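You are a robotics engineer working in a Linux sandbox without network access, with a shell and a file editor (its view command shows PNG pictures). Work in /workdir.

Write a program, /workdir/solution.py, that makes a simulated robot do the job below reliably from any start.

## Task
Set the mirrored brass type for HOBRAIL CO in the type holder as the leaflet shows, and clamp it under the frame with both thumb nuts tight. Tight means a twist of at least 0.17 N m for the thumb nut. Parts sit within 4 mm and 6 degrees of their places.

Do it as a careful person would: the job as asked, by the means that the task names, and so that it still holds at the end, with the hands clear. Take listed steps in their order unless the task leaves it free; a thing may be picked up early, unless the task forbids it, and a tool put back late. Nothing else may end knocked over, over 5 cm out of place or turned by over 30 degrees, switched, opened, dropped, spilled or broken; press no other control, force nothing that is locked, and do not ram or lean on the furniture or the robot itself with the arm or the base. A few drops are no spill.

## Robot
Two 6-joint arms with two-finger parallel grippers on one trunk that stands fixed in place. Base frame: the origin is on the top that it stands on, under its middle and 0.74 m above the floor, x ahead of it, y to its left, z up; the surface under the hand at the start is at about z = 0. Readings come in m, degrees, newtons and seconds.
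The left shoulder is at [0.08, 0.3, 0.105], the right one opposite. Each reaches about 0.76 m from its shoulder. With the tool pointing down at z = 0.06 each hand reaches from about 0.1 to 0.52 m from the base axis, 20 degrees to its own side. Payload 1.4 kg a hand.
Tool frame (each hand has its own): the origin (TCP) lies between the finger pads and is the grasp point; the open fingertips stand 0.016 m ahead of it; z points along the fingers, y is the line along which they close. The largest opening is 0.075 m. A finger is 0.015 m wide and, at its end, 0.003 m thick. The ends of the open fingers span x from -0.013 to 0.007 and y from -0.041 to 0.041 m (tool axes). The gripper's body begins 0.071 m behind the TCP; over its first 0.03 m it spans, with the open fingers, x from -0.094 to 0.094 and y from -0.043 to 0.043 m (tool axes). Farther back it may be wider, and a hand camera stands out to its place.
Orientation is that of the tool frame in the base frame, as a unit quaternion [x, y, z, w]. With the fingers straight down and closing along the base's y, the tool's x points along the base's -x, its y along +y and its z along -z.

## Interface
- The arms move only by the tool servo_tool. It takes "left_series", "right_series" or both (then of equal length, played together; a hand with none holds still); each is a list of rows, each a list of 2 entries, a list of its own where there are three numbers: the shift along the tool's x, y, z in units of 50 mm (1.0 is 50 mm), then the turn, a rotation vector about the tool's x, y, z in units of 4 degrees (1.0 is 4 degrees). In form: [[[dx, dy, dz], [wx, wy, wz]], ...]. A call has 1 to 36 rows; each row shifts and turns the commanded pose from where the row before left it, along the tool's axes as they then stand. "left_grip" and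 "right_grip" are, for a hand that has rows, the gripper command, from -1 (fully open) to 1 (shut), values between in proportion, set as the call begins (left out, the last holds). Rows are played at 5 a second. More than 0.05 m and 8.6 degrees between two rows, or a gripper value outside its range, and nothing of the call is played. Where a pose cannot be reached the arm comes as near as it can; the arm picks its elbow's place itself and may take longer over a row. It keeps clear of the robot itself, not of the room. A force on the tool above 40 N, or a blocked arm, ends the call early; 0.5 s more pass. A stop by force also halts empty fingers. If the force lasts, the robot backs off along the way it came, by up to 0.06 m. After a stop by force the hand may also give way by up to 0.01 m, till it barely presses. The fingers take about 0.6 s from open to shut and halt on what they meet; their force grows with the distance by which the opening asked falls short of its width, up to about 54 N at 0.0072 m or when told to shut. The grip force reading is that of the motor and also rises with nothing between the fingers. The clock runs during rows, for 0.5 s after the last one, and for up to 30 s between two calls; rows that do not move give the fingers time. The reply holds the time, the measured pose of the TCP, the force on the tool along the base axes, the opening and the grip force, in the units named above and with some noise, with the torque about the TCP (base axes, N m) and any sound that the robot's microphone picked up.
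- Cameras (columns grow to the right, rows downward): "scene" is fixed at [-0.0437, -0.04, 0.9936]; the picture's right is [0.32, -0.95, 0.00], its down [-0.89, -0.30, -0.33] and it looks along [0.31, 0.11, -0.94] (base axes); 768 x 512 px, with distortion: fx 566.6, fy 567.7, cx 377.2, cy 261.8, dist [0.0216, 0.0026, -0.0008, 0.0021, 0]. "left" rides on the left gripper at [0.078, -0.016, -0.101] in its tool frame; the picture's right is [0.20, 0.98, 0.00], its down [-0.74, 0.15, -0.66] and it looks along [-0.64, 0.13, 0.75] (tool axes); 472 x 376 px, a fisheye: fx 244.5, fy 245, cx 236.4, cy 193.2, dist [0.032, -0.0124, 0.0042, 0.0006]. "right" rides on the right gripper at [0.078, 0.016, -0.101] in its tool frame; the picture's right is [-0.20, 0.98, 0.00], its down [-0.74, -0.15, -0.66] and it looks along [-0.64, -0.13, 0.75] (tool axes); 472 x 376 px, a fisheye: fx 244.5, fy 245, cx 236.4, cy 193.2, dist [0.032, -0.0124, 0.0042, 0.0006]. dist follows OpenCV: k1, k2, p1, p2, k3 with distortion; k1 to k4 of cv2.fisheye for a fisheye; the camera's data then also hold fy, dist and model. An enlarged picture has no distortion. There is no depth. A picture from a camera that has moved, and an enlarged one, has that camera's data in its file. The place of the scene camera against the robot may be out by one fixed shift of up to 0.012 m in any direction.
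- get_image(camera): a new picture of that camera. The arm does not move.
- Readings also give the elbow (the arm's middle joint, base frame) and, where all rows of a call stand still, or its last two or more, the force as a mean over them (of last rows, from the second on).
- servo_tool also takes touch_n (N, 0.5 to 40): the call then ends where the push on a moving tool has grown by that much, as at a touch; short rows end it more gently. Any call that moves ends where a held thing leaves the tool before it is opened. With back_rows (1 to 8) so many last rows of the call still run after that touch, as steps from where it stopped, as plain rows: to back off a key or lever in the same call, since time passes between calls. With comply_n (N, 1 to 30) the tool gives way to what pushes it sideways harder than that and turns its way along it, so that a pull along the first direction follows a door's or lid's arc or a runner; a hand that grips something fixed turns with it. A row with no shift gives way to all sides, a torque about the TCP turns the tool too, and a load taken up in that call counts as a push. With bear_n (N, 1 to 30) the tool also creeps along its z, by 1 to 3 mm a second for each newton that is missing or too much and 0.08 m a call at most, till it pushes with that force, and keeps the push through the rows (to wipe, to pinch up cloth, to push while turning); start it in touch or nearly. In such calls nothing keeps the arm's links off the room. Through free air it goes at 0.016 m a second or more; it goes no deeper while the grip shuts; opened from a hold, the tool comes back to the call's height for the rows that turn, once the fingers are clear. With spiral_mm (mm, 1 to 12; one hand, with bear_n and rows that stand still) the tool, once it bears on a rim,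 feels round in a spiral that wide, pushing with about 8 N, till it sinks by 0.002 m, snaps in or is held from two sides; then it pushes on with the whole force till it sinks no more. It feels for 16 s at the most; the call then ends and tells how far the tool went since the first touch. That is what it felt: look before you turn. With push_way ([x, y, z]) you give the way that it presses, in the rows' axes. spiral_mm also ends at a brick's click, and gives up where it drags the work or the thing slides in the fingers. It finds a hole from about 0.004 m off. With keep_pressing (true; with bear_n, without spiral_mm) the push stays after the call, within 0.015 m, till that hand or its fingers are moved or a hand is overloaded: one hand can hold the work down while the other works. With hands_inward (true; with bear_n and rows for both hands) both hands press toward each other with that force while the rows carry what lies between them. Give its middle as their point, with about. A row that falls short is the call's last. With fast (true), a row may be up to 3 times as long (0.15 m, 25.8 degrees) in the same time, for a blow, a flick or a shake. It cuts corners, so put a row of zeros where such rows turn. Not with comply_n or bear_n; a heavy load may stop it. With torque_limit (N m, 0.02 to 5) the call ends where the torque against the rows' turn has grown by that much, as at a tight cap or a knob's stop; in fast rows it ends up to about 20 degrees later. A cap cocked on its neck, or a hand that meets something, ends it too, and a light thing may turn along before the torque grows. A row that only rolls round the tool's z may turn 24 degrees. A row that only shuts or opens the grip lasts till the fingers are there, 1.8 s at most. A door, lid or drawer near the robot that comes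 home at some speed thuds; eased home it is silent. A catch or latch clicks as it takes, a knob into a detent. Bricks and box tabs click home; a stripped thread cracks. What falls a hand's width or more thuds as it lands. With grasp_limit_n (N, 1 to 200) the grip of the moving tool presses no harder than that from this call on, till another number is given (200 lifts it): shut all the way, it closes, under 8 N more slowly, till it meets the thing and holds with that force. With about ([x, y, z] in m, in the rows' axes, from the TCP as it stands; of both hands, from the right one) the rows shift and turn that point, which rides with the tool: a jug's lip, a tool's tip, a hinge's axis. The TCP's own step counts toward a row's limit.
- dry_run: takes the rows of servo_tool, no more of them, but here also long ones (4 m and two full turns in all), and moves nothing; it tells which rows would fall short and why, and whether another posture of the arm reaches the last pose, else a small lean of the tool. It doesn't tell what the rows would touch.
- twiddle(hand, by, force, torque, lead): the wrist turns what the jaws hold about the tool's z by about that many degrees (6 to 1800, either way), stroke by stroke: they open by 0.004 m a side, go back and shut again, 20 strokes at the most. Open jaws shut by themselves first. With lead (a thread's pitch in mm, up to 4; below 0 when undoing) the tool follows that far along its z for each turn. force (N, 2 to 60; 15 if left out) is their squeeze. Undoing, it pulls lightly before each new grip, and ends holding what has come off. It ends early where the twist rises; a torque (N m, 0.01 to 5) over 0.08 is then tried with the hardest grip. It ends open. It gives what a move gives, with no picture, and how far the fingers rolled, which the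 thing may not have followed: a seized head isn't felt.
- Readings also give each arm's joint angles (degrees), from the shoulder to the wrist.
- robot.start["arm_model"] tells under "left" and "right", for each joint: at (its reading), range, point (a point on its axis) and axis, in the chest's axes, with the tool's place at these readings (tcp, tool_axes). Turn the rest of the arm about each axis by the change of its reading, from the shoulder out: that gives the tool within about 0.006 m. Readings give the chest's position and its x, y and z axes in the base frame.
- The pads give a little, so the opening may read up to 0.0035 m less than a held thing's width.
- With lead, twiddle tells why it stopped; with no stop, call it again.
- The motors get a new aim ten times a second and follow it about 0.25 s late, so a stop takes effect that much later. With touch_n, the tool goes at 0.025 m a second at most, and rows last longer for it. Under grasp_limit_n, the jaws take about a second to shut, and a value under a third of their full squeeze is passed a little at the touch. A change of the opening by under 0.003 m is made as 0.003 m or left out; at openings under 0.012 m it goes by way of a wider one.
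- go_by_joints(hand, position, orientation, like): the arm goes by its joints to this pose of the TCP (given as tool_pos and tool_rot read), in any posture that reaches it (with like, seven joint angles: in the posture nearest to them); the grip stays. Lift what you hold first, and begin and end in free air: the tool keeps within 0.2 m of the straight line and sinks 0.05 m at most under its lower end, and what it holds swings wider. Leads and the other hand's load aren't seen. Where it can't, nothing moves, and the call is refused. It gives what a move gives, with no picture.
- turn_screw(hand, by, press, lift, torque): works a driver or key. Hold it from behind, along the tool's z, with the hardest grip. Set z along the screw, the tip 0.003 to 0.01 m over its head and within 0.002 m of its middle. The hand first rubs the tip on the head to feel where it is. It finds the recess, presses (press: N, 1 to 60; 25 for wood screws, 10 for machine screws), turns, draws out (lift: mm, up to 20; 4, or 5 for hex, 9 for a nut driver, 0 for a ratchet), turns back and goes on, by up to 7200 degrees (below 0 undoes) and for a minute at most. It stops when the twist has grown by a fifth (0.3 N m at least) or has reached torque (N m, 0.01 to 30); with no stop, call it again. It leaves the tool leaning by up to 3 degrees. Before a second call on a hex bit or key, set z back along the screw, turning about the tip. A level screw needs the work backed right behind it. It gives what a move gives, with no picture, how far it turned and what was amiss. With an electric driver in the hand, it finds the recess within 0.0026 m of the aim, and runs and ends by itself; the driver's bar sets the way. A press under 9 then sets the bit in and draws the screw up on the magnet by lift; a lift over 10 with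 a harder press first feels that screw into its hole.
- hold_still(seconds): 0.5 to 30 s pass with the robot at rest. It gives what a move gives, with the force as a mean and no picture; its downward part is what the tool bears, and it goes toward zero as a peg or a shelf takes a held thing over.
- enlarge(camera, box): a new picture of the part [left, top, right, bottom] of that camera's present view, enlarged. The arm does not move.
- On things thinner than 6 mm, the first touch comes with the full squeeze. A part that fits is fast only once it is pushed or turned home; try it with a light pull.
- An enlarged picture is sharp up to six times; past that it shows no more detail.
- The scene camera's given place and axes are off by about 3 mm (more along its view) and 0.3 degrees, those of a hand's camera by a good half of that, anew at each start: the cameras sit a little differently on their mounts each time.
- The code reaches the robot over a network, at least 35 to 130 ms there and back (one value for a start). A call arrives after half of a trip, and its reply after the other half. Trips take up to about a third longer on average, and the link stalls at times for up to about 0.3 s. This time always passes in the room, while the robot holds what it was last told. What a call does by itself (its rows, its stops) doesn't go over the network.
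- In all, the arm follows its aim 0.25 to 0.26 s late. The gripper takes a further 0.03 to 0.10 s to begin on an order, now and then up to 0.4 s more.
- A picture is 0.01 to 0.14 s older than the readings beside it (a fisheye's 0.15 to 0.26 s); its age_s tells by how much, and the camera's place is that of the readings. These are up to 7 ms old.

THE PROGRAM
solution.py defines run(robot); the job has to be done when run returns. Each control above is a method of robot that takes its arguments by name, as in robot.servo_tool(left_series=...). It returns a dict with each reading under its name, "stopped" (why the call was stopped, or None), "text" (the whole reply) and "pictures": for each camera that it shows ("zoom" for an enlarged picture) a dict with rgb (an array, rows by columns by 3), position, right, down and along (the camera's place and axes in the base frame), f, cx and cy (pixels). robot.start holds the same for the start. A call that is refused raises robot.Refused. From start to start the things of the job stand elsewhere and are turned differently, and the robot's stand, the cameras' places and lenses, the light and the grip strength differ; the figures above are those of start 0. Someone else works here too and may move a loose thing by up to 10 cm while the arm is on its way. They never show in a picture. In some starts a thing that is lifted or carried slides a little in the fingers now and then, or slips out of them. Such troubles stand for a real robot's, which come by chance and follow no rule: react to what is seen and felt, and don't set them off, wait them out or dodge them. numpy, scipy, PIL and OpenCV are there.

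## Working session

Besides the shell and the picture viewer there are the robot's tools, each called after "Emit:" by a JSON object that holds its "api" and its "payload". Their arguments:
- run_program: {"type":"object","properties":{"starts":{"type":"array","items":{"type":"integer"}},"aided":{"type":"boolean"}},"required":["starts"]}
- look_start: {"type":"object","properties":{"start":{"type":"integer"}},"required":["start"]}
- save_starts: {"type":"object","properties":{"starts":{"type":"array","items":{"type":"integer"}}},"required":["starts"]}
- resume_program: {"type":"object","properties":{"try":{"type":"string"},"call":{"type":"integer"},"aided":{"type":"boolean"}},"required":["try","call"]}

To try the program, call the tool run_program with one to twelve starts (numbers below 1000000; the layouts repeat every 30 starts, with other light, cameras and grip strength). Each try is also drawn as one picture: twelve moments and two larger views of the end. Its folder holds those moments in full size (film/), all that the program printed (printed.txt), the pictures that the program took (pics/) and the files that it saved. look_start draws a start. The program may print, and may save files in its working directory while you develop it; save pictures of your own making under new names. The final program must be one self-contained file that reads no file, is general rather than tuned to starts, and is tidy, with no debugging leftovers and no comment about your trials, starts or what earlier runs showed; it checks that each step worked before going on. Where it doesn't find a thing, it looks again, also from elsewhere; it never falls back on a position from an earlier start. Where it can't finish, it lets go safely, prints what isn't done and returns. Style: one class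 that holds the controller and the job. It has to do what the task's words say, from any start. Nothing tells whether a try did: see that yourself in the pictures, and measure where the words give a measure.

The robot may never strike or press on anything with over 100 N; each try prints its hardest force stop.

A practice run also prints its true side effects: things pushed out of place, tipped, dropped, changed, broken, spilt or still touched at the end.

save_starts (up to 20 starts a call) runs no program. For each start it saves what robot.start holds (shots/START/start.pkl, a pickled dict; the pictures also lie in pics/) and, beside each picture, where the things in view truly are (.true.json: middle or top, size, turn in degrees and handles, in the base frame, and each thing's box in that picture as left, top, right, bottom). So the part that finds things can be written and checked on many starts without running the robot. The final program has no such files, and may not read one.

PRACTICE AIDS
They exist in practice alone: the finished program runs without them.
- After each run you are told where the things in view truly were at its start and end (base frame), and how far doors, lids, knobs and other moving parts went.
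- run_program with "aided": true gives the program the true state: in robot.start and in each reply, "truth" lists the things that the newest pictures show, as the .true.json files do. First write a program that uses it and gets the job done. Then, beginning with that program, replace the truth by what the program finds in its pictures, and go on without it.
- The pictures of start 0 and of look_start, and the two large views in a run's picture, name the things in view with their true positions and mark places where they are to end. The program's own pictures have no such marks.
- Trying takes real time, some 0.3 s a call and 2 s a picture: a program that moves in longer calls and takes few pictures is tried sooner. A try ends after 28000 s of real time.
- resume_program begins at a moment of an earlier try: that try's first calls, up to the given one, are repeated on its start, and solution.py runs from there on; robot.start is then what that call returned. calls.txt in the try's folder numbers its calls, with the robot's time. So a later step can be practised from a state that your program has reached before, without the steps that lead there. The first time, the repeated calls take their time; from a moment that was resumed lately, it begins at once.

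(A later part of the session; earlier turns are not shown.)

```bash
cd /workdir && cat src/d_find.py
```

```text
    def calibrate_arm(self, hand):
        """Learns an arm's errors from varied views of the holder and the frame, afresh if later views don't bear them out."""
        arm, marks = self.arms[hand], [part for part in (self.frame, self.holder) if part.seat is None and part.pose is not None]
        options = [(target, self.solve(hand, target)[0]) for part in marks for end in (-80, 0, 80)
                   for target in self.vantages(hand, carry(part.pose, [end, 0, 0]), (110, 130), 15)]
        visited, good, bad = [self.joints(hand)], 0, 0
        while options and good < 8 and len(visited) < 25:
            if good == 0:
                arm.errors, arm.spread = np.zeros(12), np.diag(ARM_ERRORS ** 2)
            novelty = [min(np.linalg.norm((joints - other) * [2, 2, 2, 2, 2, 1]) for other in visited) for _, joints in options]
            target, joints = options.pop(np.argsort(novelty)[-1 if good else min(4 * len(visited) - 4, len(options) // 2)])
            visited.append(joints)
            self.travel(hand, target, 110)
            for part in marks:
                view = self.shoot(hand, carry(part.pose, part.shape.corners * [1.1, 1.8, 1]))
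                found = view and self.locate(view, part, part.pose, 1.5, 0.3)
                if found and found.share > 0.45 and found.score > (0.68 if good else 0.77) and found.strain < 6:
                    self.absorb(found)
                    good += 1
                elif found and found.share > 0.45 and good:
                    bad += 1
            if bad > good + 1:
                good, bad = 0, 0
        return good >= 4

    def calibrate(self):
        for hand, arm in self.arms.items():
            self.make_way(hand)
            self.grip(hand, 75)
            self.travel(hand, pointing_down([280, 250 * arm.side, 120], 0), 120)
            self.calibrate_mount(hand)
            self.grip(hand, 30)
            self.calibrate_arm(hand)

    def vantages(self, hand, point, heights, margin=6):
        """Tool poses from which the hand's camera has a clear view of a point."""
        for yaw, lean, height in itertools.product(range(-180, 180, 30), (0, 20), heights):
            target = pointing_down([0, 0, height], yaw, lean)
            eye = carry(target, self.arms[hand].mount[:3, 3])
            ahead = (eye[2] - point[2]) * np.tan(np.radians(lean * 0.6 + 12))
            target[:2, 3] = point[:2] - eye[:2] - rotation([0, 0, yaw])[:2, 0] * ahead
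            if self.feasible(hand, target, 40, margin):
                yield target

    def nearest(self, hand, targets):
        """One of the tool poses that take the least turning of the joints; None if there is none."""
        return min(targets, default=None,
                   key=lambda target: np.linalg.norm(self.solve(hand, target)[0] - self.joints(hand)) + 30 * self.random.random())

    # ---- The bench ----

    def parking(self, hand, bearing=60, radius=320):
        """A high tool pose at a bearing outward from the arm's base."""
        arm = self.arms[hand]
        place = arm.points[0] * [1, 1, 0] + rotation([0, 0, bearing * arm.side]) @ [radius, 0, 160]
        return pointing_down(place, bearing * arm.side, 22)

    def park(self, hand, target=None):
        target = self.parking(hand) if target is None else target
        if np.linalg.norm(difference(target, self.tool(hand))[:3]) > 30:
            self.travel(hand, target, 140)

    def make_way(self, hand):
        """Takes the other hand aside."""
        other = HANDS[1 - HANDS.index(hand)]
        place, side = self.tool(other)[:3, 3], self.arms[other].side
        if place[1] * side < 450 or place[2] < 130 or self.state[other + "_elbow"][1] * side < 0.285:
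            self.park(other)

    def unveil(self, points):
        """Takes both arms to where they hide the fewest of the points from the scene camera; tells which then show."""
        eye, shown = self.camera_pose(self.scene.lens)[:3, 3], np.ones(len(points), bool)
        for hand in sorted(HANDS, key=lambda hand: abs(self.tool(hand)[1, 3])):
            options = [self.parking(hand, bearing, radius) for bearing in (60, 85, 110, 20, -20) for radius in (220, 340)]
            veils = [hidden(points, eye, self.limbs(hand, self.solve(hand, target)[0])) for target in options]
            best = int(np.argmin([veil.sum() for veil in veils]))
            self.park(hand, options[best])
            shown &= ~veils[best]
        return shown

    def find_board(self):
        self.unveil(np.array(list(itertools.product(range(130, 460, 30), range(-200, 380, 30), [20.0]))))
        view = self.shoot("scene", box_corners((60, -520, 0), (560, 620, 0)))
        shape, middle = board_shape(), np.array([300.0, 0, BOARD_TOP])
        start = self.sweep(self.edge_maps(view, middle, 750, 4), shape, pose(middle), np.arange(70, 110, 0.7), 250)[0][1]
        found = self.fit(view, shape, start, self.view_spread(view, start, 6, 1), view.blockers)
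        if found is not None and found.score > 0.3:
            self.board = self.levelled(found.pose, BOARD_TOP)
        return self.board is not None

    def find_long(self, part):
        """Finds the holder or the frame through the scene camera, with the arms at one place after another."""
        grid = carry(self.board, list(itertools.product(range(-270, 271, 30), range(-120, 211, 30), [10])))
        for attempt in range(4):
            self.unveil(grid[self.random.random(len(grid)) < 0.2 ** attempt] if attempt < 2 else grid[attempt::97])
            view = self.shoot("scene", grid)
            fits = [found for raised in ((0,) if part is self.holder else (FRAME_REST, 0))
                    for found in self.long_fits(view, part, raised)]
            for rough in sorted(fits, key=lambda found: -found.score)[:3]:
                raised = rough.guess[2, 3] - BOARD_TOP
                guess = self.levelled(rough.pose, BOARD_TOP + raised)
                close = self.shoot("scene", carry(guess, part.shape.corners * [1.1, 1.5, 1]))
                found = close and self.locate(close, part, guess, 4, 0.5)
                if found and found.score > 0.55 and found.share > 0.55 and self.tells_apart(part, found):
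                    part.pose, part.raised = self.levelled(self.absorb(found), BOARD_TOP + raised), raised
                    return True
        return False

    def long_fits(self, view, part, raised):
        """Rough fits of a long part at the likeliest places in a picture."""
        shape, middle, starts = self.assembly(part)[0], self.board[:3, 3] + [0, 0, raised], []
        maps = self.edge_maps(view, middle + [0, 0, shape.plane], 460, 2.5)
        yaws = np.arange(0, 180, 1.5)
        for _, start in self.sweep(maps, shape, pose(middle), yaws, 300, 3):
            if len(starts) < 3 and all(np.linalg.norm(start[:3, 3] - other[:3, 3]) > 35 for other in starts):
                starts.append(start)
        fits = [self.fit(view, shape, start, self.view_spread(view, start, 5, 1.5), view.blockers) for start in starts]
        return [found for found in fits if found is not None]

    def tells_apart(self, part, found):
        """Whether a fit shows this long part and not its look-alike: the frame is the one with the bare board inside."""
        other = self.frame if part is self.holder else self.holder
        if other.pose is not None and other.seat is None and np.linalg.norm(other.pose[:2, 3] - found.pose[:2, 3]) < 40:
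            return False
        view = found.view
        rival = self.fit(view, other.shape, found.pose, self.view_spread(view, found.pose, 5, 0.5) + np.diag([0, 0, 30, 0, 0, 0]),
                         view.blockers, pose([0, 0, part.shape.plane - other.shape.plane]) @ found.pose)
        return other.seat is not None or rival is None or rival.score < found.score

    @staticmethod
    def levelled(where, height):
        """A long part's pose laid flat at a height, with its x axis toward the robot's left."""
        return pose([*where[:2, 3], height], [0, 0, heading(where[:3, 0]) % 180])

    def off_board(self, points):
        """How far points lie beyond the board's edge; negative on the board."""
        return (abs(carry(inverse(self.board), points)[..., :2]) - np.array(BOARD_SIZE) / 2).max(-1)

    def floors(self, point):
        """The heights that the surface at a point may have: the board's, the table's or, at the edge, either."""
        outside = self.off_board(point)
        return [BOARD_TOP] * int(outside < 12) + [0.0] * int(outside > -6)

    def surroundings(self):
        """The leaflet behind the board and the robot's own posts and base plates, as solids."""
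        edge = -BOARD_SIZE[1] / 2 - 6
        leaflet = [(x, y, z) for x in (-600, 600) for y, z in ((edge, -20), (edge - 130, 300), (edge - 400, 300), (edge - 400, -20))]
        bases = [arm.points[0] * [1, 1, 0] for arm in self.arms.values()]
        posts = [np.vstack([circle(0, 42, z, 8) for z in (-20, 150)]) + base for base in bases + [np.zeros(3)]]
        plates = [box_corners((-36, -100, -20), (36, 100, 12)) + base for base in bases]
        return [solid(corners) for corners in [carry(self.board, leaflet)] + posts + plates]

    def feasible(self, hand, target, opening, margin):
        """Whether the arm reaches a pose and keeps a margin to the surroundings there."""
        if self.solve(hand, target)[1] < 5:
            return False
        return clearance(carry(target, hand_points(opening)), self.walls).min() > margin

    # ---- Loose parts ----

    def judge(self, found):
        """Rates a fit from 0 to about 1, by its edges, its colour and its letter."""
        shape, view = found.shape, found.view
        merit = found.score + 0.08 * (shape.name == "nut")
        middle = shape.corners.mean(0)
        points = carry(found.pose, middle + (shape.points[found.shown] - middle) * 0.7)
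        colours = self.sample(view, self.project(view, points)[0][None])[0]
        golden = (colours[:, 0] - colours[:, 2] > 0.3).mean()
        if shape.glyph is not None and found.pose[2, 2] > 0.8:
            merit = 0.6 * merit + 0.45 * self.glyph_match(view, shape, found.pose, view.blockers)
        # Steel may mirror the wooden table, so a golden tint counts only a little against it.
        return merit - (max(0, 0.6 - golden) if shape.brass else 0.15 * golden)

    def explained(self, found):
        """The share of the picture's edges on and around a fitted part that its model accounts for."""
        shape, view, cell = found.shape, found.view, 3
        middle = carry(found.pose, shape.corners).mean(0)
        centre, scale = self.project(view, middle)[0], view.focal / np.linalg.norm(middle - view.pose[:3, 3]) / cell
        patch = self.sample(view, np.dstack(np.meshgrid(*[np.arange(-75, 76)] * 2)) * scale + centre)
        slopes = [cv2.Sobel(cv2.GaussianBlur(patch, (0, 0), 0.8), cv2.CV_32F, i, 1 - i) for i in (0, 1)]
        power = np.sqrt(sum((slope ** 2).mean(2) for slope in slopes)).clip(0.12, 0.5) - 0.12

        def cells(points):
            return np.int32((self.project(view, carry(found.pose, points))[0] - centre) / scale + 75.5)

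        area, lines = np.zeros((2, 151, 151), np.uint8)
        cv2.fillConvexPoly(area, cv2.convexHull(cells(shape.corners * 1.25 - shape.corners.mean(0) * 0.25)), 1)
        ends = [cells((shape.points + shape.runs * side)[found.shown]) for side in (-0.5, 0.5)]
        cv2.polylines(lines, np.stack(ends, 1), False, 1, 5)
        return (power * lines).sum() / ((power * (area | lines)).sum() + 1e-6)

    def identify(self, view, maps, centres, kinds, askew):
        """The part, out of (shape, way of lying) kinds, that best explains the edges near one of the centres."""
        trials = []
        for centre, (shape, rest) in itertools.product(centres, kinds):
            upright = rest[2, 2] > 0.99
            yaws = np.arange(0, (shape.period or 1) if upright else 360, 12 if askew else 7.5)
            for rank, (score, start) in enumerate(self.sweep(maps, shape, pose(centre) @ rest, yaws, 11)[:3]):
                if upright and shape.glyph is not None:
                    score = 0.8 * score + 0.15 * self.glyph_match(view, shape, start, [])
                trials.append((score - 0.04 * rank * (not upright), shape, start))
        trials.sort(key=lambda trial: -trial[0])
        fixed, fits = self.obstacles(*self.loose()), []
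        for score, shape, start in trials[:24 if askew else 8]:
            found = score > 0.2 and self.fit(view, shape, start, self.view_spread(view, start, 1.2, 4, askew), view.blockers + fixed)
            if found and found.share > 0.6 and clearance(carry(found.pose, shape.corners).mean(0)[None], fixed)[0] > 1:
                found.merit = self.judge(found)
                found.rating = found.merit + 0.5 * self.explained(found)
                fits.append(found)
        return max(fits, key=lambda found: found.rating + 0.06 * (found.pose[2, 2] > 0.8), default=None)

    def convincing(self, found):
        """Whether a fit shows a real part; off the board, and where a hand once met nothing, it takes more."""
        middle = carry(found.pose, found.shape.corners).mean(0)
        if clearance(middle[None], self.walls)[0] < 6:
            return False
        doubt = 0.1 * sum(np.linalg.norm((middle - place)[:2]) < 15 for place in self.phantoms)
        if found.view.camera == "scene":
            return found.merit > 0.56 + doubt
        return found.rating > 1.03 + 0.08 * (self.off_board(middle) > -5) + doubt

    def footings(self, eye, point, askew):
        """Where a part seen toward a point would be: its place on the floor, or its middle on whatever the sight meets."""
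        ray = (point - eye) / (point[2] - eye[2])
        if askew:
            middles = eye + np.outer(np.arange(70, 8, -1) - eye[2], ray)
            room = np.minimum(clearance(middles, self.obstacles(*self.loose())), middles[:, 2] - BOARD_TOP * (self.off_board(middles) < 0))
            return [middles[np.argmax(room < 9.5)]]
        middles = [(eye + ray * (floor + 15 - eye[2]), floor) for floor in (BOARD_TOP, 0.0)]
        return [np.r_[middle[:2], floor] for middle, floor in middles if floor in self.floors(middle)]

    def spot(self, view, centre, radius, manner):
        """The small parts, not yet known, that a picture shows lying in a manner within a square around centre."""
        kinds, askew = self.kinds(manner), manner == "askew"
        if view is None or not kinds:
            return []
        maps = self.edge_maps(view, np.r_[centre[:2], BOARD_TOP + 22], radius + 45, 1.0)
        fixtures = [carry(where, part.shape.corners) for part in (self.holder, self.frame) if (where := self.whereabouts(part)) is not None]
        for corners in view.hulls[:3] + ([] if askew else fixtures + self.rests):
            self.blank(maps, corners, 2.5)
        sums = np.array([cv2.blur(layer, (24, 24)) for layer in maps.layers])
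        busy = np.minimum(sums[:4], sums[4:]).max(0)
        columns, rows = np.meshgrid(*[np.arange(len(busy))] * 2)
        ground = maps.origin + np.dstack([columns, rows, 0 * rows])
        busy[busy < maximum_filter(busy, 9)] = 0
        busy[(abs(ground - centre)[..., :2] > radius).any(-1) | (carry(inverse(self.board), ground)[..., 1] < -BOARD_SIZE[1] / 2)] = 0

        def strike(shape, where, reach):
            column, row = self.cast(maps, carry(where, shape.corners).mean(0))
            busy[np.hypot(rows - row, columns - column) < reach] = 0

        for part in self.loose():
            if part.pose is not None:
                strike(part.shape, part.pose, 20)
        finds = []
        for _ in range(14):
            peak = np.unravel_index(busy.argmax(), busy.shape)
            if busy[peak] < 0.035:
                break
            centres = [place for place in self.footings(maps.eye, ground[peak], askew)
                       if not hidden(place[None] + [0, 0, 15], maps.eye, view.blockers)[0]]
            found = self.identify(view, maps, centres, kinds, askew)
            busy[np.hypot(rows - peak[0], columns - peak[1]) < 15] = 0
            if found and self.convincing(found):
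                finds.append(found)
                strike(found.shape, found.pose, 24)
        return finds

    def loose(self):
        return [part for part in self.blocks + self.nuts if part.seat is None]

    def tiles(self, size, margin):
        """The middles of squares that cover the board, and the table around it by a margin."""
        low, high = np.array(BOARD_SIZE) / -2 - [margin, 0], np.array(BOARD_SIZE) / 2 + margin
        ranges = [np.linspace(a + size / 2, b - size / 2, int(np.ceil((b - a) / size))) for a, b in zip(low, high)]
        return carry(self.board, list(itertools.product(*ranges, [0])))

    def kinds(self, manner):
        """The (shape, way of lying) pairs to look for: all loose parts upright, missing ones flat, lost ones askew."""
        parts = [part for part in self.loose() if manner == "upright" or part.pose is None and (manner == "flat" or part.trace is not None)]
        ways = {"upright": lambda shape: shape.rests[:1], "askew": tumbles,
                "flat": lambda shape: shape.rests[:len(shape.rests) - 2 * (shape.period == 180)]}[manner]
        return [(shape, way) for shape in {part.shape.name: part.shape for part in parts}.values() for way in ways(shape)]

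    def clues(self):
        """Yields places worth a close look, each with whether a part may lie askew there."""
        unseen, tried = self.tiles(30, 110), []
        traces = [part.trace for part in self.loose() if part.pose is None and part.trace is not None]
        perches = [carry(part.pose, [x, 0, 0]) for part in (self.frame, self.holder) for x in (-90, 0, 90)
                   if traces and part.seat is None and part.pose is not None]

        def fresh(views, manner):
            finds = [found for view in views for found in self.spot(*view, manner)]
            places = [(found.merit < 0.68, carry(found.pose, found.shape.corners).mean(0)) for found in finds]
            for _, place in sorted(places, key=lambda entry: (entry[0], entry[1][1])):
                known = [carry(part.pose, part.shape.corners).mean(0) for part in self.loose() if part.pose is not None]
                if all(np.linalg.norm((place - other)[:2]) > 22 for other in known + tried):
                    tried.append(place)
                    yield place, False

        yield from [(trace, False) for trace in traces]
        for attempt in range(3):
            shown = self.unveil(unseen + [0, 0, 12])
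            views = [(self.shoot("scene", centre + box_corners((-115, -115, 0), (115, 115, 20))), centre, 108)
                     for centre in self.tiles(200, 110) if (abs(unseen[shown] - centre).max(1) < 100).any()]
            yield from fresh(views, "upright")
            if sum(part.pose is None for part in self.loose()) < 3:
                yield from fresh(views, "flat")
            if attempt == 0:
                yield from [(place, True) for place in traces + sorted(perches, key=lambda place: np.linalg.norm(place - traces[0]))]
            unseen = unseen[~shown]
            if not len(unseen):
                break
        yield from [(centre, True) for centre in sorted(self.tiles(130, 110), key=lambda centre: centre[1])]

    @staticmethod
    def nearer_first(point):
        return HANDS if point[1] > 0 else HANDS[::-1]

    def inspect(self, centre, askew):
        """Takes a close look at a place with the nearer hand that can, and notes the parts that show there."""
        centre = np.r_[centre[:2], BOARD_TOP]
        for hand in self.nearer_first(centre):
            target = self.nearest(hand, self.vantages(hand, centre, (120,), 12))
            if target is not None and self.arms[hand].load is None:
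                self.make_way(hand)
                self.grip(hand, 75)
                self.travel(hand, target, 120)
                return self.take_stock(hand, centre, 75, askew)

    def take_stock(self, hand, centre, radius, askew=False):
        """Gives the places of the new parts that this hand's camera shows around centre to parts of their kinds."""
        view = self.shoot(hand, centre + box_corners((-radius - 10, -radius - 10, 0), (radius + 10, radius + 10, 25)))
        for manner in ("upright", "flat", "askew")[:2 + askew]:
            for found in sorted(self.spot(view, centre, radius, manner), key=lambda found: -found.rating):
                twins = sorted((part for part in self.loose() if part.shape is found.shape), key=lambda part: part.pose is not None)
                if twins[0].pose is None or (len(twins) == 1 and manner == "upright" and found.merit > 0.85):
                    twins[0].askew = manner == "askew"
                    twins[0].pose = self.settled(twins[0], found.pose)

    @staticmethod
    def lose(part, place=None):
        """Forgets a part's pose, but not the place to look for it first."""
        place = carry(part.pose, part.shape.corners).mean(0) if place is None else place
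        part.pose, part.trace = None, np.r_[place[:2], BOARD_TOP]

    def search(self, *parts):
        """Looks for small parts until all are known; tells whether they are."""
        for place, askew in self.clues():
            self.inspect(place, askew)
            if all(part.pose is not None for part in parts):
                return True
        return False
```

```bash
cd /workdir && cat src/e_plan.py
```

```text
    # ---- Planning ----

    def efforts(self, hand, targets, openings, obstacles):
        """How awkward each tool pose is among the obstacles; infinite where it can't be taken."""
        slacks = np.minimum(self.solve(hand, targets)[1], self.solve(hand, pose([0, 0, 42]) @ targets)[1] + 3)
        result = np.full(len(targets), np.inf)
        for i in np.flatnonzero(slacks >= 5):
            points = carry(targets[i], hand_points(openings[i]))
            low = points[points[:, 2] < max(60, points[:, 2].min() + 1)]
            ground = low[:, 2] - BOARD_TOP * (self.off_board(low) < 3)
            doubt = 0.05 * np.maximum(0, np.linalg.norm(low - targets[i, :3, 3], axis=1) - 30)
            room = min(clearance(points, self.walls).min() - 5, (np.minimum(clearance(low, obstacles), ground + 1) - doubt).min())
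            if room >= 2:
                lean = np.degrees(np.arccos(min(1, -targets[i, 2, 2])))
                misses = sum(np.linalg.norm(difference(targets[i], miss)) < 14 for miss in self.arms[hand].misses)
                result[i] = (lean / 25) ** 2 + 6 / slacks[i] + 2 / room + misses ** 3
        return result

    @staticmethod
    def eased(part, where, grasp):
        """Where to let go of a part that is to lie at a pose: a hand that would lean far lets it fall the last degrees."""
        tool = where @ grasp
        lean = np.degrees(np.arctan2(tool[2, 0], -tool[2, 2]))
        tilted = nudged(where, np.r_[0, 0, 0, -tool[:3, 1] * np.sign(lean) * np.clip(abs(lean) - 30, 0, 15)])
        before, after = carry(where, part.shape.corners), carry(tilted, part.shape.corners)
        return pose([*(before - after).mean(0)[:2], before[:, 2].min() - after[:, 2].min()]) @ tilted

    def holds(self, part, where, purpose="take"):
        """The effort of each (hand, grasp number) that can take a part at a pose, lay it there or set it in the holder."""
        targets = where @ np.array([grasp.pose for grasp in part.shape.grasps])
        numbers = np.flatnonzero((targets[:, 2, 2] < -0.58) & (abs(targets[:, 2, 1]) < 0.16))
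        grasps = {number: part.shape.grasps[number] for number in numbers if part.shape.grasps[number].final or purpose != "set"}
        if not grasps:
            return {}
        targets = np.array([(self.eased(part, where, grasp.pose) if purpose == "lay" else where) @ grasp.pose
                            for grasp in grasps.values()])
        openings = [grasp.width + 14 for grasp in grasps.values()]
        obstacles = [planes for planes in self.obstacles(part) if purpose != "set" and clearance(where[None, :3, 3], [planes])[0] < 170]
        return {(hand, number): effort for hand in HANDS
                for number, effort in zip(grasps, self.efforts(hand, targets, openings, obstacles)) if effort < np.inf}

    def reaches(self, points):
        """The distances of points from the two arms' bases."""
        return np.array([np.linalg.norm(points[:, :2] - arm.points[0, :2], axis=1) for arm in self.arms.values()])

    def free_spots(self, part, shunned=None):
        """A few clear places on the board, well away from a shunned point: near each arm and between the two."""
        grid = carry(self.board, list(itertools.product(range(-390, 391, 15), range(-100, 136, 15), [0])))
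        room, reach = clearance(grid + [0, 0, 9], self.obstacles(part) + [solid(rest) for rest in self.rests]), self.reaches(grid)
        crowding = 8 * np.maximum(0, 55 - room) + 1e4 * (room < 30)
        if shunned is not None:
            crowding += 1e4 * (np.linalg.norm(grid - shunned, axis=1) < 190)
        spots = []
        for strain in (abs(reach - 270).max(0), abs(reach - 270).max(0), abs(reach[0] - 260), abs(reach[1] - 260)):
            spots.append(grid[np.argmin(strain + crowding)])
            crowding = crowding + 1e4 * (np.linalg.norm(grid - spots[-1], axis=1) < 60)
        return spots

    def plan(self, part, seat):
        """The first move on the easiest way to a seat: its hand, its grasp and where to put the part down, if at all."""
        goals = self.holds(part, self.holder.pose @ seat, "set")
        twins = [part.pose @ pose(turn=[0, 0, yaw]) for yaw in range(0, 360, part.shape.period or 30)]
        starts = [(where, self.holds(part, where)) for where in twins]

        def link(first, second):
            return min(((first[key] + second[key], key) for key in first if key in second), default=(np.inf, None))

        def best_of(stops):
            moves = [(cost + effort, key, where, stop) for stop, efforts, cost in stops for where, here in starts
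                     for effort, key in [link(here, efforts)]]
            return min(moves, key=lambda move: move[0])

        best = best_of([(None, goals, 0)])
        for rests in (part.shape.rests[:1], part.shape.rests) if part.shape.small else ():
            if best[0] < (3.5 if len(rests) == 1 else np.inf):
                break
            stops = [pose(spot, [0, 0, yaw]) @ rest for spot in self.free_spots(part) for rest in rests for yaw in range(0, 360, 30)]
            takes, lays = ([self.holds(part, stop, purpose) for stop in stops] for purpose in ("take", "lay"))
            remaining = dict(goals)
            for _ in range(4):
                costs = [2 + link(efforts, remaining)[0] for efforts in takes]
                for efforts, cost in zip(lays, costs):
                    remaining.update({key: effort + cost for key, effort in efforts.items() if effort + cost < remaining.get(key, np.inf)})
            best = min(best, best_of(list(zip(stops, lays, costs))), key=lambda move: move[0])
        cost, key, where, stop = best
        if cost > 30:
            return None
        part.pose = where
        return Record(hand=key[0], grasp=part.shape.grasps[key[1]], stop=stop)

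    # ---- Picking and carrying ----

    def around(self, hand, part, where, margin):
        """The points that a picture of a part should hold; of a long one, the stretch from the camera to past the fingers."""
        if part.shape.small:
            return carry(where, box_corners(part.shape.corners.min(0) - margin, part.shape.corners.max(0) + margin))
        tool = self.tool(hand)
        eye, tip = carry(tool, [self.arms[hand].mount[:3, 3], TIP])
        ahead = rotation([0, 0, heading(-tool[:3, 0])])
        ends = np.array([eye - ahead[:, 0] * 15, tip + ahead[:, 0] * (margin + 35)])
        ends[:, 2] = where[2, 3] + part.shape.plane
        return np.vstack([ends + ahead[:, 1] * side for side in (-36, 36)])

    def look_at(self, hand, part, place, turn):
        """The pose of a lying part as this hand's camera sees it now; None if it is not where it was."""
        view = self.shoot(hand, self.around(hand, part, part.pose, 20))
        found = view and self.locate(view, part, part.pose, place, turn)
        if not found or found.share < 0.25 or found.strain > 7 or self.judge(found) < (0.56 if part.shape.small else 0.45):
            return None
        seen = self.absorb(found)
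        part.pose = self.settled(part, seen)
        return seen

    def settled(self, part, seen):
        """The pose in which a part seen so must lie on the floor under it."""
        if part.askew:
            return seen
        rest = max(part.shape.rests, key=lambda rest: rest[2, :3] @ seen[2, :3])
        if part.shape.period == 0:
            seen = seen @ pose(turn=[0, 0, (heading(seen[2]) - heading(rest[2])) * (abs(rest[2, 2]) < 0.5)])
        middle = carry(seen, part.shape.corners).mean(0)
        floor = min(self.floors(middle), key=lambda floor: abs(floor + rest[2, 3] - seen[2, 3]))
        flat = pose([0, 0, floor + part.raised], [0, 0, heading((seen @ inverse(rest))[:3, 0])]) @ rest
        flat[:2, 3] += (middle - carry(flat, part.shape.corners).mean(0))[:2]
        return flat

    def close_on(self, hand, part, grasp):
        """Shuts the fingers round a part, aiming by the hand's camera on the way down; returns the grasp as last seen."""
        self.make_way(hand)
        self.grip(hand, grasp.width + 14)
        self.travel(hand, pose([0, 0, 45]) @ part.pose @ grasp.pose)
        for height, place, turn in ((18, 4, 4), (1, 2, 2)):
            for _ in range(3):
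                seen = self.look_at(hand, part, place, turn)
                if seen is None:
                    return None
                target = pose([0, 0, height]) @ seen @ grasp.pose
                if height > 1 or np.linalg.norm(difference(target, self.tool(hand))[:2]) < 2.5:
                    break
                self.move(hand, pose([0, 0, 17]) @ target)
            self.move(hand, target, step=8)
        for attempt in range(5):
            seen = self.look_at(hand, part, 2, 2)
            if seen is None or attempt == 4 or (abs(difference(seen @ grasp.pose, self.tool(hand))[:3]) < [1.3, 1.3, 1]).all():
                break
            self.move(hand, seen @ grasp.pose)
        actual = inverse(part.pose if seen is None else seen) @ self.tool(hand)
        self.grip(hand, 0, grasp_limit_n=30 if part.shape.small else 200)
        self.play(hand, [STILL] * 2)
        return actual

    def pick(self, hand, part, grasp, lift=45):
        """Takes a part and lifts it; tells whether it is held."""
        arm, actual = self.arms[hand], self.close_on(hand, part, grasp)
        if actual is not None and self.opening(hand) < 6:
            self.phantoms.append(carry(part.pose, part.shape.corners).mean(0))
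        if actual is None or abs(self.opening(hand) + 0.6 - grasp.width) > 2:
            return False
        arm.load, arm.grasp, part.raised, part.askew = part, self.squared(actual, grasp), 0.0, False
        self.shift(hand, [0, 0, lift], step=10)
        return self.check_load(hand)

    @staticmethod
    def squared(actual, grasp):
        """The grasp once the closing pads have centred the part and turned it flat against them."""
        error = difference(inverse(actual), inverse(grasp.pose))
        return inverse(nudged(inverse(grasp.pose), error * [1, 0, 1, 0, 1, 0]))

    def check_load(self, hand, view=None):
        """Measures how the held part sits in the fingers, in a given picture only if it has slid; tells whether it is there."""
        arm, tool = self.arms[hand], self.tool(hand)
        part, guess, given = arm.load, tool @ inverse(arm.grasp), view is not None
        if self.opening(hand) < 6:
            return False
        view = view or self.shoot(hand, self.around(hand, part, guess, 12))
        occluders = view.blockers + self.obstacles(part)

        def freedom(slide, tilt):
            return spread_along(tool, [slide, 0.8, slide, 0.5, tilt, 0.5])

        near = self.fit(view, part.shape, guess, freedom(0.6, 1) if given else freedom(1.5, 3), occluders)
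        if given and (near is None or near.score > 0.72):
            return True
        starts = [pose([0, 0, -drop]) @ guess for drop in (0, 4, 8, 12)]
        far = self.best_fit(view, part.shape, guess, freedom(4, 8), occluders, starts[:4 if near is None or near.score < 0.8 else 1])
        if far and far.score > max(0.5, near.score + (0.12 if given else 0.02) if near else 0):
            arm.grasp = inverse(far.pose) @ tool
        elif near and near.score > 0.5 and not given:
            arm.grasp = inverse(near.pose) @ tool
        elif not given:
            return False
        return True

    def release(self, hand, width):
        """Opens the fingers a little and lifts them clear."""
        self.grip(hand, width + 9)
        self.arms[hand].load = None
        self.shift(hand, [0, 0, 40], step=10)

    def put_down(self, hand, where):
        """Sets the held part down at a free place and looks how it then lies."""
        arm = self.arms[hand]
        part, width = arm.load, self.opening(hand)
        self.travel(hand, pose([0, 0, 40]) @ self.eased(part, where, arm.grasp) @ arm.grasp)
        if self.check_load(hand) or self.opening(hand) > 6:
            target = self.eased(part, where, arm.grasp) @ arm.grasp
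            self.move(hand, pose([0, 0, 7]) @ target, step=10)
            self.move(hand, pose([0, 0, -3]) @ target, step=3)
        part.pose = self.settled(part, self.tool(hand) @ inverse(arm.grasp))
        self.release(hand, width)
        if part.shape.small:
            self.lose(part)
            self.take_stock(hand, part.trace, 25)
        elif self.look_at(hand, part, 3, 2) is None:
            self.find_long(part)

    def give_up(self, hand, part, shunned=None):
        """Frees the hand of a part, and forgets where the part is unless it is seen put down."""
        arm = self.arms[hand]
        if arm.load is not part or self.opening(hand) < 6:
            self.lose(part, self.tool(hand)[:3, 3])
            self.release(hand, part.shape.width + 5)
            return
        held = self.tool(hand) @ inverse(arm.grasp)
        ways = [resting(part.shape.corners, turn_of(where)) for where in (self.settled(part, held), held)]
        stops = [pose(spot, [0, 0, yaw]) @ way for way in ways for spot in self.free_spots(part, shunned) for yaw in range(0, 360, 30)]
        if part is self.frame:
            stops = [self.frame_home @ pose(turn=[0, 0, yaw]) for yaw in (0, 180)]
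            part.raised = self.frame_home[2, 3] - BOARD_TOP
        targets = np.array([self.eased(part, stop, arm.grasp) @ arm.grasp for stop in stops])
        efforts = self.efforts(hand, targets, [round(self.opening(hand)) + 14] * len(stops), self.obstacles(part))
        self.put_down(hand, stops[int(np.argmin(efforts + 9 * (np.arange(len(stops)) >= len(stops) / 2) * part.shape.small))])

    # ---- Cramped parts ----

    def rough_grasp(self, part):
        """The easiest hand and grasp that get the fingers round a part, square to its faces or not; None if there is none."""
        corners = carry(part.pose, part.shape.corners)
        floor, top = corners[:, 2].min(), corners[:, 2].max()
        grasps, faults = [], []
        for lean, yaw, roll, short in itertools.product((0, 14, 26, 35, 43), range(0, 360, 15), range(0, 360, 15), (0, 5)):
            slant = pointing_down([0, 0, 0], yaw, lean) @ pose(turn=[0, 0, roll])
            if abs(slant[2, 1]) < 0.4 and (lean or not yaw):
                width = round(np.ptp(corners @ slant[:3, 1]))
                drop = abs(slant[2, 1]) * (width / 2 + 10) + abs(slant[2, 0]) * 6
                tip = np.r_[corners.mean(0)[:2] - short * slant[:2, 2], max(floor + 2 + drop, top - 9)]
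                if tip[2] < top - 4:
                    grasps.append(Record(pose=inverse(part.pose) @ pose(tip) @ slant @ pose(-TIP), width=width))
                    faults.append(8 * abs(slant[2, 1]) + short / 4 + width / 8)
        targets, openings = part.pose @ np.array([grasp.pose for grasp in grasps]), [grasp.width + 14 for grasp in grasps]
        costs = np.array([self.efforts(hand, targets, openings, self.obstacles(part)) + faults for hand in HANDS])
        arm, number = np.unravel_index(costs.argmin(), costs.shape)
        return (HANDS[arm], grasps[number]) if costs.min() < 100 else None

    def draw_out(self, part):
        """Takes a part out of a cramped place and sets it down at a free one; tells whether a hand could try."""
        choice = self.rough_grasp(part)
        if choice is None:
            return False
        hand, grasp = choice
        arm = self.arms[hand]
        arm.misses.append(part.pose @ grasp.pose)
        actual = self.close_on(hand, part, grasp)
        if actual is not None and self.opening(hand) > 8:
            arm.load, arm.grasp, part.askew = part, actual, False
            self.shift(hand, [0, 0, 45], step=10)
        self.give_up(hand, part)
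        return True

    def tracks(self, part):
        """Straight ways for a fingertip that pushes a part toward more room, best first."""
        corners, obstacles = carry(part.pose, part.shape.corners), self.obstacles(part) + self.walls
        middle, tracks = np.r_[corners.mean(0)[:2], corners[:, 2].min() + 6], []
        for bearing, length in itertools.product(range(0, 360, 15), (40, 70, 100)):
            steps = np.r_[-25, np.linspace(0, length, length // 15 + 1), length + 16]
            track = middle + np.outer(steps, rotation([0, 0, bearing])[:, 0])
            edge = self.off_board(track[1:]) * (1 if middle[2] < BOARD_TOP else -1)
            room = np.minimum(clearance(track[1:] + [0, 0, 3], obstacles), edge)
            crowding = max(0, 180 - self.reaches(track[-1:]).min()) + 2 * max(0, 35 - room[-1])
            if room.min() > min(17, room[0] - 1.5):
                tracks.append((crowding + 0.2 * length + 10 * self.random.random(), track[:-1]))
        return [track for _, track in sorted(tracks, key=lambda entry: entry[0])]

    def sweep_for(self, part):
        """A hand and the tool poses through which it can push a part toward more room; None if there are none."""
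        slants = np.array([pointing_down([0, 0, 0], yaw, lean) @ pose(turn=[0, 0, roll]) @ pose(-TIP) for lean in (0, 20, 36, 45, 54)
                           for yaw in range(0, 360 if lean else 1, 15) for roll in range(0, 360, 15)])
        for track, hand in itertools.product(self.tracks(part), self.nearer_first(part.pose[:3, 3])):
            # The tool swings along with the arm, so that it keeps its lean toward the arm's base.
            frames = np.array([pose(point, [0, 0, heading(point - self.arms[hand].points[0])]) for point in track])
            options, costs = slants, np.zeros(len(slants))
            for number, frame in enumerate(frames):
                if len(options):
                    among = self.obstacles(part) if number else self.obstacles()
                    costs = np.maximum(costs, self.efforts(hand, frame @ options, [6] * len(options), among))
                    options, costs = options[costs < 12], costs[costs < 12]
            if len(options):
                return hand, frames @ options[np.argmin(costs)]
        return None

    def rake(self, part):
        """Pushes a part that no grasp can take some way with the fingertips; tells whether a hand could try."""
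        sweep = self.sweep_for(part)
        if sweep is None:
            return False
        (hand, way), before = sweep, part.pose
        self.arms[hand].misses.append(way[0])
        self.make_way(hand)
        self.grip(hand, 40)
        self.travel(hand, pose([0, 0, 42]) @ way[0])
        seen = self.look_at(hand, part, 4, 4)
        way = way if seen is None else pose((seen - before)[:3, 3]) @ way
        self.grip(hand, 6)
        self.move(hand, pose([0, 0, 20]) @ way[0], step=6)
        self.move(hand, *way, step=4)
        self.shift(hand, [0, 0, 42], step=10)
        self.lose(part, carry(way[-1], TIP))
        return True

    def make_room(self, part):
        """Takes the loose parts around a cramped one to free places; tells whether there were any."""
        moved = False
        for other in self.loose():
            if other is not part and other.pose is not None and np.linalg.norm((other.pose - part.pose)[:2, 3]) < 150:
                takes = self.holds(other, other.pose)
                if takes:
                    hand, number = min(takes, key=takes.get)
                    self.pick(hand, other, other.shape.grasps[number])
                    self.give_up(hand, other, part.pose[:3, 3])
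                    moved = True
        return moved

    # ---- Fetching ----

    def fetch(self, part, seat):
        """Gets a part into a hand that can take it to its seat, by way of free places if need be; returns that hand."""
        for _ in range(25):
            if part.pose is None and not (self.search(part) if part.shape.small else self.find_long(part)):
                return None
            move = self.plan(part, seat)
            if move is None:
                if not (part.shape.small and (self.make_room(part) or self.draw_out(part) or self.rake(part))):
                    self.lose(part)
                    self.phantoms.append(part.trace)
                continue
            target = part.pose @ move.grasp.pose
            if not self.pick(move.hand, part, move.grasp):
                self.arms[move.hand].misses.append(target)
                self.give_up(move.hand, part)
            elif move.stop is None:
                return move.hand
            else:
                self.put_down(move.hand, move.stop)
        return None
```

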